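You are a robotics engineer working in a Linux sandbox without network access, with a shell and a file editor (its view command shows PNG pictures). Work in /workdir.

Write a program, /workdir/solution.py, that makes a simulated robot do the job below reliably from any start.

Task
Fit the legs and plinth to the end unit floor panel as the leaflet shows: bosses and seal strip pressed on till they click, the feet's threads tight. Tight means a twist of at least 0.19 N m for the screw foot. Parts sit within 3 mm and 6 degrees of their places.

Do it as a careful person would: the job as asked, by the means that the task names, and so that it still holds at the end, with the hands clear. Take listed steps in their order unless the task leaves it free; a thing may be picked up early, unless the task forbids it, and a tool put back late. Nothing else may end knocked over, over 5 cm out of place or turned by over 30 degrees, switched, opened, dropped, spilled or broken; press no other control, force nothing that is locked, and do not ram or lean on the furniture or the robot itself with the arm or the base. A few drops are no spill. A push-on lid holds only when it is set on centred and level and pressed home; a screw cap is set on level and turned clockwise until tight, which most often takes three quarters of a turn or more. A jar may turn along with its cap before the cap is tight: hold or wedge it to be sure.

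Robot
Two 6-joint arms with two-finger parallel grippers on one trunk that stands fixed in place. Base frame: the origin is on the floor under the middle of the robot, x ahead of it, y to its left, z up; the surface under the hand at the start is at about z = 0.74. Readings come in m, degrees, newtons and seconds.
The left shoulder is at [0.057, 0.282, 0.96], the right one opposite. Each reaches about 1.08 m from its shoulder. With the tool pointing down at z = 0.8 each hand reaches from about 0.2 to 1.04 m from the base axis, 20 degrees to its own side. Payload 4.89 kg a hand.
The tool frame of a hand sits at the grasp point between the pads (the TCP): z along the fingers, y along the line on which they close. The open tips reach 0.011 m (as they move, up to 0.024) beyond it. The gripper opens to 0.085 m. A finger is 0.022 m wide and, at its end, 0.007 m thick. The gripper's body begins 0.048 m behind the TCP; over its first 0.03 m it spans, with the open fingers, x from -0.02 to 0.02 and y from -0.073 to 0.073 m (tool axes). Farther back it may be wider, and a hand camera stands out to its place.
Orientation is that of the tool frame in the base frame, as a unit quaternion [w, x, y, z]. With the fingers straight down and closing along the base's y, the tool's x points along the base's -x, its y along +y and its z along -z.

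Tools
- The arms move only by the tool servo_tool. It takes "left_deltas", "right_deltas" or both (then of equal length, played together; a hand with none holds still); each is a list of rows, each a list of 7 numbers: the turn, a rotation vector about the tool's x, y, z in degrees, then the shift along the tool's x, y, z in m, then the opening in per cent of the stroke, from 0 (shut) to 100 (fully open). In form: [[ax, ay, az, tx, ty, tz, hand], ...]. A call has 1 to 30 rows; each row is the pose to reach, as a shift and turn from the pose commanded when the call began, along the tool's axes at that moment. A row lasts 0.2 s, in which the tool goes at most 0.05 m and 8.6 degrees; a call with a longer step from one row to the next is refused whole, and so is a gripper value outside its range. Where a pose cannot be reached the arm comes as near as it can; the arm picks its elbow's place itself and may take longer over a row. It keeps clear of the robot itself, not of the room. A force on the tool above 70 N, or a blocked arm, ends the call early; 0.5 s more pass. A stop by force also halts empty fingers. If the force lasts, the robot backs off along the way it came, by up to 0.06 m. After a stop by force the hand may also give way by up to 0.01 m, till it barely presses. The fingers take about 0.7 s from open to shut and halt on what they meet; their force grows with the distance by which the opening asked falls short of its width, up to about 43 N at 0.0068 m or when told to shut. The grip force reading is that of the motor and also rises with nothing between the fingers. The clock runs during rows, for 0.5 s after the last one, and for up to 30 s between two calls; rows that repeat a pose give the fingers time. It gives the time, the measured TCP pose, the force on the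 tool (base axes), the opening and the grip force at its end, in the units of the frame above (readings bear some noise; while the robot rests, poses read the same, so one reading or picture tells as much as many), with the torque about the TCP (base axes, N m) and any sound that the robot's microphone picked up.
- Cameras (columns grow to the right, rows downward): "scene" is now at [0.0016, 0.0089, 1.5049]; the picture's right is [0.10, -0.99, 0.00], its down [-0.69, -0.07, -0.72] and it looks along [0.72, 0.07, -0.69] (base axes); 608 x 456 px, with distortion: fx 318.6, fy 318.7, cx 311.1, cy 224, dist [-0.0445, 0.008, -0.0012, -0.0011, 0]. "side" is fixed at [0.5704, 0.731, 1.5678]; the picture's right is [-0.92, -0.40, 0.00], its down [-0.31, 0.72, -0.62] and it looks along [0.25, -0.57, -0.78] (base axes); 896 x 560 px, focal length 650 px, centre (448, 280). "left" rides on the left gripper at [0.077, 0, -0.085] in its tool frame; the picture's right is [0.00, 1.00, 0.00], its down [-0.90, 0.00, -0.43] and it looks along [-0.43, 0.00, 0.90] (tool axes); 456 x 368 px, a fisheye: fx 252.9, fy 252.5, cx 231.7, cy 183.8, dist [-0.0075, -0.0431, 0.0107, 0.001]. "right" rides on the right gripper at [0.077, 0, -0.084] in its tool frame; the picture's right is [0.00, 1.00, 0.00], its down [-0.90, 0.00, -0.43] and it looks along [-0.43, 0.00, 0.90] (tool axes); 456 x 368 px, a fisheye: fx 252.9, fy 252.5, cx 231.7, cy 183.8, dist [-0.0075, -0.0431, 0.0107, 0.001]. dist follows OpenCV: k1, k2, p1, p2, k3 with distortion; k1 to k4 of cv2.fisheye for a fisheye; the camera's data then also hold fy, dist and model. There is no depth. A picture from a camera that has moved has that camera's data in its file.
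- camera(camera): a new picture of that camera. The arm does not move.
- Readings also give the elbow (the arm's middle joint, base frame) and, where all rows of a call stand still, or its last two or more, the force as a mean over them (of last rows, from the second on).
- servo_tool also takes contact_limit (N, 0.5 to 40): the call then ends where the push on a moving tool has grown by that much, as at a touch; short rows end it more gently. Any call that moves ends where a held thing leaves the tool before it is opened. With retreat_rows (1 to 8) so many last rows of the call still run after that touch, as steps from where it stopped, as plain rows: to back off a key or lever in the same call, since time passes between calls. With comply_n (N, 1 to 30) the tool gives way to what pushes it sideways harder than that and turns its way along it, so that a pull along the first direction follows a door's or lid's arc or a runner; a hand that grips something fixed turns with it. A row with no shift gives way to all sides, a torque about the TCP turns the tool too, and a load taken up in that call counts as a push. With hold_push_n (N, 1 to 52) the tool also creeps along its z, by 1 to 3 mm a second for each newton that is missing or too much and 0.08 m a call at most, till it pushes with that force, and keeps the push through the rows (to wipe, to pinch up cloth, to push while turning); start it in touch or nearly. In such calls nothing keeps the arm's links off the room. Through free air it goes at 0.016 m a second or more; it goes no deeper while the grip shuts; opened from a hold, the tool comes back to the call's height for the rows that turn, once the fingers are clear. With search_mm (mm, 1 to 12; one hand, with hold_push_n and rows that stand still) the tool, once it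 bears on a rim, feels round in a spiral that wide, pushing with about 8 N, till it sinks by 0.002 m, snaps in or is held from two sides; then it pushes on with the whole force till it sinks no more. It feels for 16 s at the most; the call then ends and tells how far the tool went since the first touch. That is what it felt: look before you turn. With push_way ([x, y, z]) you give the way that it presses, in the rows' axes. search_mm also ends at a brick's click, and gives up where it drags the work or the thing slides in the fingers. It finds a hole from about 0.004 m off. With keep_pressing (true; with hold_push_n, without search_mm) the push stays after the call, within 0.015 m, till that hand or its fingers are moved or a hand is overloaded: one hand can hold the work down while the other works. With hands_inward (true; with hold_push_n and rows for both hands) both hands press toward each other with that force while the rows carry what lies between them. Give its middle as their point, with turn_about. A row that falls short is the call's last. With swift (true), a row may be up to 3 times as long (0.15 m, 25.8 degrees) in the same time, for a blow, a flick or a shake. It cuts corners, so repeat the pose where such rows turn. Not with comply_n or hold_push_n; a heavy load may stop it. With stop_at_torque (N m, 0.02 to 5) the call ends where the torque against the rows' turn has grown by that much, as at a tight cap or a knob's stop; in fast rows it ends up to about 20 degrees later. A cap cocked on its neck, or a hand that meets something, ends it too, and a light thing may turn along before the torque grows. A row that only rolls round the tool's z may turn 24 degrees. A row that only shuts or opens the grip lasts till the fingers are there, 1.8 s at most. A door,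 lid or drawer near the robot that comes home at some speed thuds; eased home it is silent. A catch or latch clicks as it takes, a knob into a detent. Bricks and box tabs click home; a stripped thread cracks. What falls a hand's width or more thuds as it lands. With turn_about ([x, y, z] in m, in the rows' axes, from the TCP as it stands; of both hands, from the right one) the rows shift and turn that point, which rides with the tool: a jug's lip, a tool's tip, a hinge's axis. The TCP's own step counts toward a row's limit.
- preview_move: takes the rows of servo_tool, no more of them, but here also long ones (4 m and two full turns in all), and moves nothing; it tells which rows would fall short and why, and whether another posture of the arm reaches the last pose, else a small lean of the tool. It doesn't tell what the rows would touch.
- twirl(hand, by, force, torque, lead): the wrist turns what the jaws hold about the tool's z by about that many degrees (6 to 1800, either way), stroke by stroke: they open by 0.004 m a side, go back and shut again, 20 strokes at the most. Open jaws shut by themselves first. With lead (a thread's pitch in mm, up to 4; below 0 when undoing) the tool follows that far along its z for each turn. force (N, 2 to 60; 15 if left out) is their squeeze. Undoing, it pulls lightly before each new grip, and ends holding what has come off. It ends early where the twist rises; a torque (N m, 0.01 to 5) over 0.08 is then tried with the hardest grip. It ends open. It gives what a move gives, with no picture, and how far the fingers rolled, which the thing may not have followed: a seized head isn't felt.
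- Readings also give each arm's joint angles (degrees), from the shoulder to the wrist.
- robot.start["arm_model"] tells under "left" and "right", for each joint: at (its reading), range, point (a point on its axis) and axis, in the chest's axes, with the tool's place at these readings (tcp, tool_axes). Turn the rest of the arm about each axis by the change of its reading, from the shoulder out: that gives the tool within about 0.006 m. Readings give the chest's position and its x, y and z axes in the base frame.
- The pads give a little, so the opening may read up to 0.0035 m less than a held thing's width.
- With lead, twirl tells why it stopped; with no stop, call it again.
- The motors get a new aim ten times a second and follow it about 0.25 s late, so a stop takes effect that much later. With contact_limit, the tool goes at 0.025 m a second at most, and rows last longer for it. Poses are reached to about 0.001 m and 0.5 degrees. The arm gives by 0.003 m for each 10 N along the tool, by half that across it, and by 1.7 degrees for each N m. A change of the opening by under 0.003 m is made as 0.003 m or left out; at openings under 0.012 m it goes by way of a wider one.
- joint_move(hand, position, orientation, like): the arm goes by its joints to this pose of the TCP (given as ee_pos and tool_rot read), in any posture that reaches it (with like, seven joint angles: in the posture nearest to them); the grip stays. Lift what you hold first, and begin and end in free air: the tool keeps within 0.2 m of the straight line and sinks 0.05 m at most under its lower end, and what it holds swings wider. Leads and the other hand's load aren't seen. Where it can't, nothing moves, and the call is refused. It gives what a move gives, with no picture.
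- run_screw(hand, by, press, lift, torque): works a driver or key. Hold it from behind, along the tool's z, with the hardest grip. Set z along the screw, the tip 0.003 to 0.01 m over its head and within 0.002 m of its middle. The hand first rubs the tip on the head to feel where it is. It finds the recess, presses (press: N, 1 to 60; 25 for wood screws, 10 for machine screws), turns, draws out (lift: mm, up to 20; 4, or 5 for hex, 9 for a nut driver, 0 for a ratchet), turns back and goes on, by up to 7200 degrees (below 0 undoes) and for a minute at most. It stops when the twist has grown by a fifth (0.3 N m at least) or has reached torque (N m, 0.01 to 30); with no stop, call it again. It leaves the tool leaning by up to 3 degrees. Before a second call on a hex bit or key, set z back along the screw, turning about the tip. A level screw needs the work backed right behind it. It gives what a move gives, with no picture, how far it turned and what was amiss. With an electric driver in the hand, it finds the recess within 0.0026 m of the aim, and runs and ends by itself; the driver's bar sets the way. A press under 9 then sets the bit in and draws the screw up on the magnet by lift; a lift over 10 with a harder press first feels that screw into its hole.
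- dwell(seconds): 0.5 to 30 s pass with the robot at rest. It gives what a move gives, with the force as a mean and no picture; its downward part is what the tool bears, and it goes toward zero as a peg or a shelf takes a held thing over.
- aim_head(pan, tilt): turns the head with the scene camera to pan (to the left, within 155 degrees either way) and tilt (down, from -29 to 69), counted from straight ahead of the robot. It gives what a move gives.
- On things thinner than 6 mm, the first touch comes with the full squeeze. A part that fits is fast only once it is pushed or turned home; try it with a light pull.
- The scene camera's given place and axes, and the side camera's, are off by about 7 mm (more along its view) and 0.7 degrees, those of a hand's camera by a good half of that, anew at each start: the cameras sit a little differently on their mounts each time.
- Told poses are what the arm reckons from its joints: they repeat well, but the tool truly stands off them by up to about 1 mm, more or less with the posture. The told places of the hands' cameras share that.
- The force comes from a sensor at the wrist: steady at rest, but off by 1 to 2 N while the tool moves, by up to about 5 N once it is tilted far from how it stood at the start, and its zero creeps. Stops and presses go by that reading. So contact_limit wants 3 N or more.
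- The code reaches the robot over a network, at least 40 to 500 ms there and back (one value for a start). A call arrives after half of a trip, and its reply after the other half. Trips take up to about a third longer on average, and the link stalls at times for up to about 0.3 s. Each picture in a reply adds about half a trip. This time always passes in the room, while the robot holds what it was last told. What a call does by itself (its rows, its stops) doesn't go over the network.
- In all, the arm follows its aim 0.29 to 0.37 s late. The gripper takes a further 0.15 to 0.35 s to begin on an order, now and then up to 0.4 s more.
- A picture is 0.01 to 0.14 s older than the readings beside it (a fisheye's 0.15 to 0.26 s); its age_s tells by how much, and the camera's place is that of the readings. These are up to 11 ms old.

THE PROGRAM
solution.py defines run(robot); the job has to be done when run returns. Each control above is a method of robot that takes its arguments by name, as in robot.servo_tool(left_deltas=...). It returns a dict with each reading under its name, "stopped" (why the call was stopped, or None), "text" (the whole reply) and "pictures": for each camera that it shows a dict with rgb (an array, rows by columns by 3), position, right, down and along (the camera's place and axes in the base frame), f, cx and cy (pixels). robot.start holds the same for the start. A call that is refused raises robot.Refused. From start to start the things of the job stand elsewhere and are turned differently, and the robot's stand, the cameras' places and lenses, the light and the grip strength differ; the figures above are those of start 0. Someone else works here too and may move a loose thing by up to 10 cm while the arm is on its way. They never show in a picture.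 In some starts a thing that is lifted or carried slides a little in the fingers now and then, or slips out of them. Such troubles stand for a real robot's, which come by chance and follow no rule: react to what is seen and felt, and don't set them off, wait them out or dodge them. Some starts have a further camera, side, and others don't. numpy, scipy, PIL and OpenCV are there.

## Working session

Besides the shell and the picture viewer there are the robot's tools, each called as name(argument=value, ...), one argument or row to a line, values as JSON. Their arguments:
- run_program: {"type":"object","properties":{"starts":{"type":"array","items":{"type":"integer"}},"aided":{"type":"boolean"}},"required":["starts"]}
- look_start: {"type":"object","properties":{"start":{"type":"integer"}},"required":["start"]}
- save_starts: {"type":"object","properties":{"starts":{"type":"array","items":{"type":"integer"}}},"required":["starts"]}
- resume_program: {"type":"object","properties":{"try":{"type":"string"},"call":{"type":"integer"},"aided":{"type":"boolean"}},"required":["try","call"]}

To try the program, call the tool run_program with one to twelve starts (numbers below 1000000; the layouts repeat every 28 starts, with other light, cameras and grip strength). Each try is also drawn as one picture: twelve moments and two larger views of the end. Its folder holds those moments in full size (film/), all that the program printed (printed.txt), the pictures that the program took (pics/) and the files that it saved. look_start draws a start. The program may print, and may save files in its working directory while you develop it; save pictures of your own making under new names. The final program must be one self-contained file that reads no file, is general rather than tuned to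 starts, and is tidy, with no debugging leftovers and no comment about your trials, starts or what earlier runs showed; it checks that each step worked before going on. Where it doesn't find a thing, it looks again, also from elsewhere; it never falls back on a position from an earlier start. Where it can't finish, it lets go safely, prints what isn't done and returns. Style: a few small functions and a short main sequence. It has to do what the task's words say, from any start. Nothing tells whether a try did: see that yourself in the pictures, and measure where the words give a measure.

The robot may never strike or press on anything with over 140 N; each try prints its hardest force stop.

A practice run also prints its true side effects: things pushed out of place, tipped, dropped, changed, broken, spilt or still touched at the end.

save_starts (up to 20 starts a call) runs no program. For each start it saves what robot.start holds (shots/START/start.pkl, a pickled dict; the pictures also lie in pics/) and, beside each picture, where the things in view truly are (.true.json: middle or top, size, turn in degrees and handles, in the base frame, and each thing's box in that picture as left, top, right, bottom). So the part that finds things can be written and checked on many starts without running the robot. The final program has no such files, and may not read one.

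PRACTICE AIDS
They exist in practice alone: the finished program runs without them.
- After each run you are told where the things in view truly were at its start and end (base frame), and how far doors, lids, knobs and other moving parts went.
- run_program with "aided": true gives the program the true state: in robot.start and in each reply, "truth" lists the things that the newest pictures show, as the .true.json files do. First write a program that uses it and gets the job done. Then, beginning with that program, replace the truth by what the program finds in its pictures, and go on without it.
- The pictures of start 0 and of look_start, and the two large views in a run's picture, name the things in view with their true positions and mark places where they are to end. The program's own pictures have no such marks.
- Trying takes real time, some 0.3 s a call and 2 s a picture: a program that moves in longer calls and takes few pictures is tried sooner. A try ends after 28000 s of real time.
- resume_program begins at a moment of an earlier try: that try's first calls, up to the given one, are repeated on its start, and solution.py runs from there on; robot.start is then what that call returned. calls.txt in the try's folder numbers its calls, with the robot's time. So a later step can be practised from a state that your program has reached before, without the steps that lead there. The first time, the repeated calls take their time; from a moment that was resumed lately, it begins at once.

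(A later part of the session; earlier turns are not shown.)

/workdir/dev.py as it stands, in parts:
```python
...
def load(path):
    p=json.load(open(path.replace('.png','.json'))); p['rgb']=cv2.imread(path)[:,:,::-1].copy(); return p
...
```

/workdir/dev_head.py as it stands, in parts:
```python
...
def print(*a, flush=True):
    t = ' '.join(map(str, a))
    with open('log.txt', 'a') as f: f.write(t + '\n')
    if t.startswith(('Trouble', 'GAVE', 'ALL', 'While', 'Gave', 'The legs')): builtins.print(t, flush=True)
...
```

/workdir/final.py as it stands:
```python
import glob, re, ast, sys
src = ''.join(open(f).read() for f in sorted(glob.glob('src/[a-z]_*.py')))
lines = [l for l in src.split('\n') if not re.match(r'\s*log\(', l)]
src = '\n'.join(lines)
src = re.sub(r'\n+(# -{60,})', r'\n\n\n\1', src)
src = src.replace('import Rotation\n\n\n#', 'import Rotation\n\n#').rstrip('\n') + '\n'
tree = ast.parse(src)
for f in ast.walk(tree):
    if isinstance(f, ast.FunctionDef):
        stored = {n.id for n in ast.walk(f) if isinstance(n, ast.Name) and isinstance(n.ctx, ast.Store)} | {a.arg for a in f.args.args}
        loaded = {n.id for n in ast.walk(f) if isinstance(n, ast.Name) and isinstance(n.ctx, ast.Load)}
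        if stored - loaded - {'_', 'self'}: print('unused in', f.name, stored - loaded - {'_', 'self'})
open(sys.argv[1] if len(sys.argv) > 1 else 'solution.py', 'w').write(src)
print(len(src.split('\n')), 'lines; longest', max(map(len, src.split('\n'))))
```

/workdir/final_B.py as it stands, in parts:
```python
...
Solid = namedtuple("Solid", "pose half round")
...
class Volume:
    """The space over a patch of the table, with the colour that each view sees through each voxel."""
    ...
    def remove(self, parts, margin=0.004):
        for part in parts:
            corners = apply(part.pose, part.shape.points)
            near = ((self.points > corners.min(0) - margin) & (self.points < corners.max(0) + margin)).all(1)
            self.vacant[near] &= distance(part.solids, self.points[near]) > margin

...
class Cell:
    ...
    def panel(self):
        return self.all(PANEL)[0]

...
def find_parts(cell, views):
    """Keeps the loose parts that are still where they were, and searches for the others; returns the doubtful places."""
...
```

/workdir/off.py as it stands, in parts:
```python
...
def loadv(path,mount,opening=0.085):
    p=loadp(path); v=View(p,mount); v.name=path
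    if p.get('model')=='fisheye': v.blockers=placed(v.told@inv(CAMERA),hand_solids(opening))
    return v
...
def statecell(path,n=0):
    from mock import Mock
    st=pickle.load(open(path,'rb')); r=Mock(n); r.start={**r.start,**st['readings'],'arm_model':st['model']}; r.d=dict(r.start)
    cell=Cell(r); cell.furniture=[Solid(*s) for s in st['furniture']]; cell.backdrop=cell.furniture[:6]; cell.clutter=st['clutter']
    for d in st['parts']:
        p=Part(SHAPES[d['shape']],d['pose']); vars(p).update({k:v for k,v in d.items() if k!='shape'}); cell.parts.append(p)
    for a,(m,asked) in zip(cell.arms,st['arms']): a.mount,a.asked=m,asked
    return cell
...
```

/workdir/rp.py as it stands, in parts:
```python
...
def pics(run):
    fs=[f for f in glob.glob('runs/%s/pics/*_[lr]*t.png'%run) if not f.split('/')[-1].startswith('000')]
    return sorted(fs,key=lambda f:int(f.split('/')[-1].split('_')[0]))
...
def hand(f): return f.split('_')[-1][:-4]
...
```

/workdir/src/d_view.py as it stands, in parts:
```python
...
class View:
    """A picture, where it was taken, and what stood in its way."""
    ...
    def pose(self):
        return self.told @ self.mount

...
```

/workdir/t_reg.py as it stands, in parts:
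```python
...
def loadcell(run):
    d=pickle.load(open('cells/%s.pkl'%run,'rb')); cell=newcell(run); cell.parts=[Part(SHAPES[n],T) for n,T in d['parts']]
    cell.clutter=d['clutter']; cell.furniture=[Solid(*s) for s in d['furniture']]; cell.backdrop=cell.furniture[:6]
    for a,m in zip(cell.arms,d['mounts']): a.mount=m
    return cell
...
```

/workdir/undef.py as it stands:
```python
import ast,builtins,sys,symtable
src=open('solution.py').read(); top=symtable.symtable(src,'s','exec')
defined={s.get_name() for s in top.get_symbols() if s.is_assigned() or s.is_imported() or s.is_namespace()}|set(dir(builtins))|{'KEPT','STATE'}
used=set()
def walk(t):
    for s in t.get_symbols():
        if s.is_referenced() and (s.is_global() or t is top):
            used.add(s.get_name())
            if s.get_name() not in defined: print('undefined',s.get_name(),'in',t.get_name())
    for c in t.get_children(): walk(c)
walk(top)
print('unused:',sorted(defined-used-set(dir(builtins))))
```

```bash
cd /workdir && export OMP_NUM_THREADS=1; for d in runs/038_*; do echo -n "${d: -3} $(ls -lt --time-style=+%H:%M $d/state_* $d/survey_* $d/log.txt | head -3 | awk '{n=split($7,a,"/"); printf "%s %s  ", $6, a[n]}') $(date -r $d/film.png +%H:%M) cpu-search $(grep searched $d/log.txt | awk '{s+=$5} END {print s}')"; echo; done; tail -3 runs/038_start339/calls.txt; cat > r10.py <<'E'
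from rp import *
import faulthandler; faulthandler.dump_traceback_later(75,exit=True)
run='038_start339'; cell=statecell('runs/%s/state_459.pkl'%run,3)
d=pickle.load(open('runs/%s/survey_498.pkl'%run,'rb'))
views=[View(l,m,[Solid(*b) for b in bl]) for l,m,bl in d['views']]
c0=loadcell('037_start283'); y=cell.panel.pose[1,3]
old=[loadv(f,cell.arms[hand(f)=='right'].mount) for f in pics(run)[:12]]
vol=Volume(old,(0.58,y-0.58),(1.05,y+0.44)); vol.remove(c0.parts); vol.parts=c0.parts; cell.complete=vol
t=time.time(); print(len(views), find_parts(cell,views), time.time()-t)
import resource; print(resource.getrusage(0).ru_maxrss/1e3,'MB')
E
timeout 100 python3 r10.py 2>&1 | tail -12; free -m | head -2
```

```text
338 10:31 log.txt  10:31 state_639.pkl  10:27 state_617.pkl   00:00 cpu-search 761
339 09:57 log.txt  09:56 survey_498.pkl  09:48 state_459.pkl   00:00 cpu-search 436
341 11:27 log.txt  11:27 state_848.pkl  11:25 state_824.pkl   00:00 cpu-search 2015
342 10:30 log.txt  10:30 state_699.pkl  10:28 state_677.pkl   00:00 cpu-search 678
344 10:48 log.txt  10:48 state_722.pkl  10:44 state_687.pkl   00:00 cpu-search 974
345 10:05 log.txt  10:05 state_586.pkl  09:56 state_549.pkl   00:00 cpu-search 340
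349 10:34 log.txt  10:34 state_730.pkl  10:28 state_697.pkl   00:00 cpu-search 611
353 11:29 log.txt  11:29 state_957.pkl  11:26 state_923.pkl   00:00 cpu-search 1781
355 10:49 log.txt  10:49 state_851.pkl  10:47 state_829.pkl   00:00 cpu-search 976
358 11:14 log.txt  11:14 state_757.pkl  11:07 state_653.pkl   00:00 cpu-search 1615
359 10:56 log.txt  10:56 state_763.pkl  10:52 state_723.pkl   00:00 cpu-search 830
363 11:13 log.txt  11:13 state_771.pkl  11:11 state_742.pkl   00:00 cpu-search 1767
496 1181.6 s servo_tool
497 1182.9 s dwell
498 1183.2 s camera
Traceback (most recent call last):
  File "/workdir/r10.py", line 6, in <module>
    c0=loadcell('037_start283'); y=cell.panel.pose[1,3]
       ^^^^^^^^
NameError: name 'loadcell' is not defined
               total        used        free      shared  buff/cache   available
Mem:            3984         419        3011          13         789        3564
```

```bash
cd /workdir && export OMP_NUM_THREADS=1; tail -3 runs/038_start339/log.txt; sed -i 's/^from rp import \*/from t_reg import */' r10.py; timeout 100 python3 r10.py 2>&1 | tail -12; cat /sys/fs/cgroup/memory.events /sys/fs/cgroup/memory.max /sys/fs/cgroup/memory.peak 2>/dev/null; dmesg 2>/dev/null | grep -i "oom\|killed" | tail -3
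```

```text
  still there? screw foot 0.72
  still there? seal strip 0.73
  still there? vent grille 0.66
Traceback (most recent call last):
  File "/workdir/r10.py", line 6, in <module>
    c0=loadcell('037_start283'); y=cell.panel.pose[1,3]
  File "/workdir/t_reg.py", line 8, in loadcell
    d=pickle.load(open('cells/%s.pkl'%run,'rb')); cell=newcell(run); cell.parts=[Part(SHAPES[n],T) for n,T in d['parts']]
                  ~~~~^^^^^^^^^^^^^^^^^^^^^^^^^
FileNotFoundError: [Errno 2] No such file or directory: 'cells/037_start283.pkl'
```

```bash
cd /workdir && export OMP_NUM_THREADS=1; sed -i "s/c0=loadcell('037_start283')/c0=statecell('runs\/%s\/state_39.pkl'%run,3)/; s/dump_traceback_later(75/dump_traceback_later(110/" r10.py; ls runs/038_start339/pics | head -12 | tr '\n' ' '; timeout 120 python3 r10.py 2>&1 | tail -12
```

```text
000_left.json 000_left.png 000_right.json 000_right.png 000_scene.json 000_scene.png 000_side.json 000_side.png 005_right.json 005_right.png 010_left.json 010_left.png 12 [array([0.9793, 0.192 , 0.7511])] 40.589974880218506
374.0 MB
```

```bash
cd /workdir && python3 final.py && python3 undef.py; diff final_B.py solution.py; grep -n "open(\|pickle\|log(\|truth\|import" solution.py; grep -n "#" solution.py | grep -v "# -----" | cut -c1-170
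```

```text
2040 lines; longest 136
unused: ['KEPT', 'STATE', 'run']
255,256c255,256
<     """The table's colour in a picture: that of the greenest large surface."""
<     lit = tone[tone[..., 2] > 3.8]
---
>     """The table's colour in a picture: that of the greenest large surface that is not gaudy."""
>     lit = tone[(tone[..., 2] > 3.8) & (np.abs(tone[..., :2]).max(2) < 0.55)]
1:import itertools
2:from collections import namedtuple
4:import cv2
5:import numpy as np
6:from scipy import ndimage
7:from scipy.spatial import cKDTree
8:from scipy.spatial.transform import Rotation
274:        log = np.log(self.rgb + 4)
179:# Colours as (log red/green, log blue/green, darkest, brightest), relative to the table's green.
405:SEEN, STILL_THERE, SURE = 0.45, 0.52, 0.63  # scores of a fit
687:CONVINCING, PLAUSIBLE = 0.85, 0.58  # ratings of a fit
834:        self.release = None  # while the fingers are round something: the opening that frees them
1017:# For the left hand: its camera's place, the spot that it looks at, and its heading; y counts from the panel.
1045:        self.complete = None  # the volume of the first survey that showed the whole kit
1205:# pose: the tool in the part's frame; width: of the part there; spare: how much wider the fingers come in
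1209:# How far a part is lifted off its place, and how far it goes down into its seat.
1243:        # Well leant, so that the tube passes the palm; with the camera on top, which then looks down the tube.
1257:    # The board is held from inside its notch by opening the fingers, or by its faces under the notch.
1410:    unsure = part.shape is STRIP and np.linalg.norm((pose - part.pose)[:3, 3]) > 0.004  # its ends are out of sight
1550:# Where a part can be pinched however it lies: frames with y across it, and its width there.
1677:# The pushes (N) that send a part home; bosses and the strip take the next one until they click.
1831:FIRM, TIGHT = 0.5, 0.3  # N m: the twist that a foot is turned to, and the least that will do if the fingers slip
```

run_program(
  starts=[295,387],
  aided=false,
)

```text
start 295: the program ran to its end; ended at 1736 s after 665 calls; force stops 0; side effects: none; picture: runs/039_start295/film.png
truly, at the start (base frame, m): end unit floor panel middle [0.807, -0.022, 0.749], turned -95.0 degrees; leg tube middle [0.621, 0.268, 0.805], turned -64.0 degrees; leg tube middle [0.684, 0.183, 0.805], turned -90.0 degrees; leg tube middle [0.619, 0.186, 0.805], turned -169.0 degrees; leg tube middle [0.766, 0.183, 0.805], turned -90.0 degrees; plinth peg ring middle [0.692, -0.27, 0.755], turned 120.0 degrees; plinth peg ring middle [0.733, -0.353, 0.755], turned -85.0 degrees; notched plinth board middle [0.975, -0.15, 0.816], turned -90.0 degrees; plinth vent grille middle [0.97, 0.079, 0.765], turned -87.0 degrees; leg boss middle [0.759, 0.32, 0.762], turned -107.0 degrees; screw foot middle [0.834, -0.483, 0.761], turned 161.0 degrees; leg boss middle [0.854, 0.183, 0.768], turned -90.0 degrees; screw foot middle [0.824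, -0.397, 0.761], turned -90.0 degrees; leg boss middle [0.951, 0.32, 0.762], turned 15.0 degrees; screw foot middle [0.683, -0.445, 0.761], turned 164.0 degrees; leg boss middle [0.936, 0.183, 0.768], turned -90.0 degrees
truly, at the end (base frame, m): end unit floor panel middle [0.808, -0.022, 0.749], turned -95.0 degrees; leg tube middle [0.756, 0.088, 0.828], turned 176.0 degrees; leg tube middle [0.738, -0.121, 0.828], turned 134.0 degrees; leg tube middle [0.832, -0.13, 0.828], turned 58.0 degrees; leg tube middle [0.85, 0.08, 0.828], turned 151.0 degrees; plinth peg ring middle [0.862, 0.079, 0.806], turned -95.0 degrees; plinth peg ring middle [0.844, -0.13, 0.806], turned -94.0 degrees; notched plinth board middle [0.89, -0.031, 0.828], turned -95.0 degrees; plinth vent grille middle [0.897, -0.031, 0.873], turned 85.0 degrees; leg boss middle [0.738, -0.122, 0.769], turned 160.0 degrees; screw foot middle [0.756, 0.088, 0.884], turned -4.0 degrees; leg boss middle [0.85, 0.08, 0.769], turned -69.0 degrees; screw foot middle [0.85, 0.08, 0.884], turned -142.0 degrees; leg boss middle [0.755, 0.087, 0.769], turned -3.0 degrees; screw foot middle [0.832, -0.13, 0.884], turned 166.0 degrees; leg boss middle [0.832, -0.13, 0.769], turned -122.0 degrees
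A foot is tight at 0.84 N m.
A foot is tight at 0.79 N m.
A foot is tight at 0.52 N m.
A foot is tight at 0.82 N m.
The legs and the plinth are fitted.

start 387: the program ran to its end; ended at 1714 s after 764 calls; force stops 0; side effects: none; picture: runs/039_start387/film.png
truly, at the start (base frame, m): end unit floor panel middle [0.793, 0.053, 0.749], turned -91.0 degrees; leg tube middle [0.647, 0.425, 0.805], turned -95.0 degrees; leg tube middle [0.629, 0.277, 0.805], turned 75.0 degrees; leg tube middle [0.766, 0.367, 0.805], turned -90.0 degrees; leg tube middle [0.631, 0.374, 0.805], turned -93.0 degrees; plinth peg ring middle [0.702, -0.169, 0.755], turned 69.0 degrees; plinth peg ring middle [0.853, -0.382, 0.755], turned 180.0 degrees; notched plinth board middle [0.975, -0.05, 0.816], turned -90.0 degrees; plinth vent grille middle [0.931, -0.096, 0.765], turned -94.0 degrees; leg boss middle [0.854, 0.367, 0.768], turned -90.0 degrees; screw foot middle [0.789, -0.16, 0.761], turned -98.0 degrees; leg boss middle [0.854, 0.283, 0.768], turned -90.0 degrees; screw foot middle [0.764, -0.33, 0.761], turned 94.0 degrees; leg boss middle [0.936, 0.367, 0.768], turned -90.0 degrees; screw foot middle [0.906, -0.213, 0.761], turned -90.0 degrees; leg boss middle [0.936, 0.283, 0.768], turned -90.0 degrees
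truly, at the end (base frame, m): end unit floor panel middle [0.793, 0.053, 0.749], turned -91.0 degrees; leg tube middle [0.73, -0.051, 0.828], turned 52.0 degrees; leg tube middle [0.828, 0.158, 0.828], turned -52.0 degrees; leg tube middle [0.825, -0.053, 0.828], turned 140.0 degrees; leg tube middle [0.733, 0.16, 0.828], turned 101.0 degrees; plinth peg ring middle [0.841, 0.157, 0.806], turned -91.0 degrees; plinth peg ring middle [0.837, -0.053, 0.806], turned -93.0 degrees; notched plinth board middle [0.875, 0.051, 0.828], turned -91.0 degrees; plinth vent grille middle [0.882, 0.051, 0.873], turned -91.0 degrees; leg boss middle [0.73, -0.051, 0.769], turned -127.0 degrees; screw foot middle [0.828, 0.158, 0.884], turned 165.0 degrees; leg boss middle [0.825, -0.053, 0.769], turned -115.0 degrees; screw foot middle [0.825, -0.053, 0.884], turned 1.0 degrees; leg boss middle [0.734, 0.159, 0.769], turned -98.0 degrees; screw foot middle [0.733, 0.16, 0.884], turned -173.0 degrees; leg boss middle [0.829, 0.157, 0.769], turned -97.0 degrees
Trouble: the right arm was stopped: stopped in row 7 (right hand): the held thing left the tool; the commanded pose is now the measured one
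A foot is tight at 0.51 N m.
A foot is tight at 0.57 N m.
A foot is tight at 0.57 N m.
A foot is tight at 0.61 N m.
The legs and the plinth are fitted.
```

View /workdir/runs/039_start387/film.png

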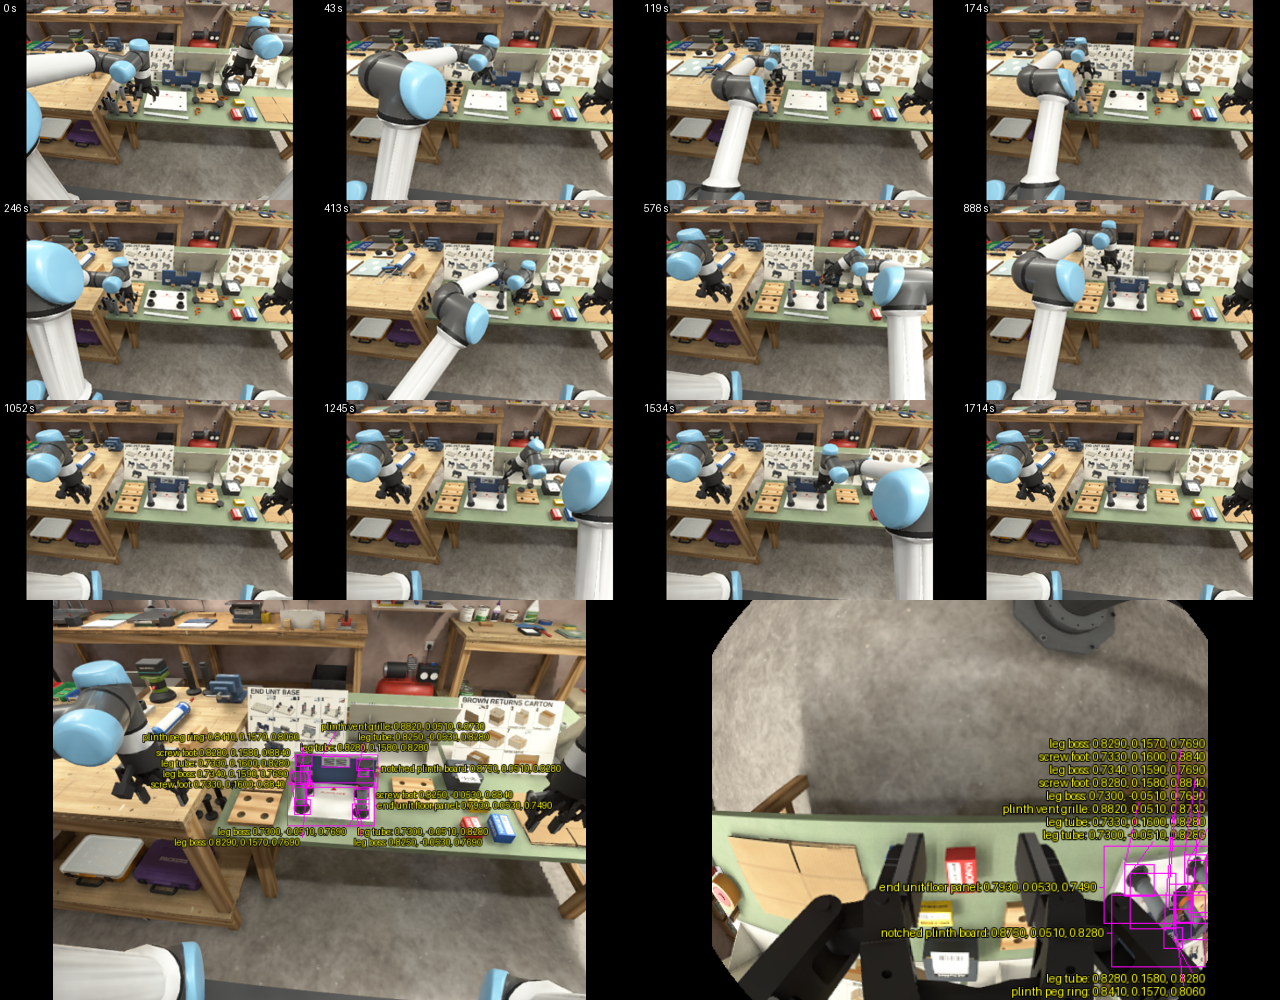

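```bash
cd /workdir && cmp solution.py runs/039_start387/solution.py && echo same
```

```text
same
```

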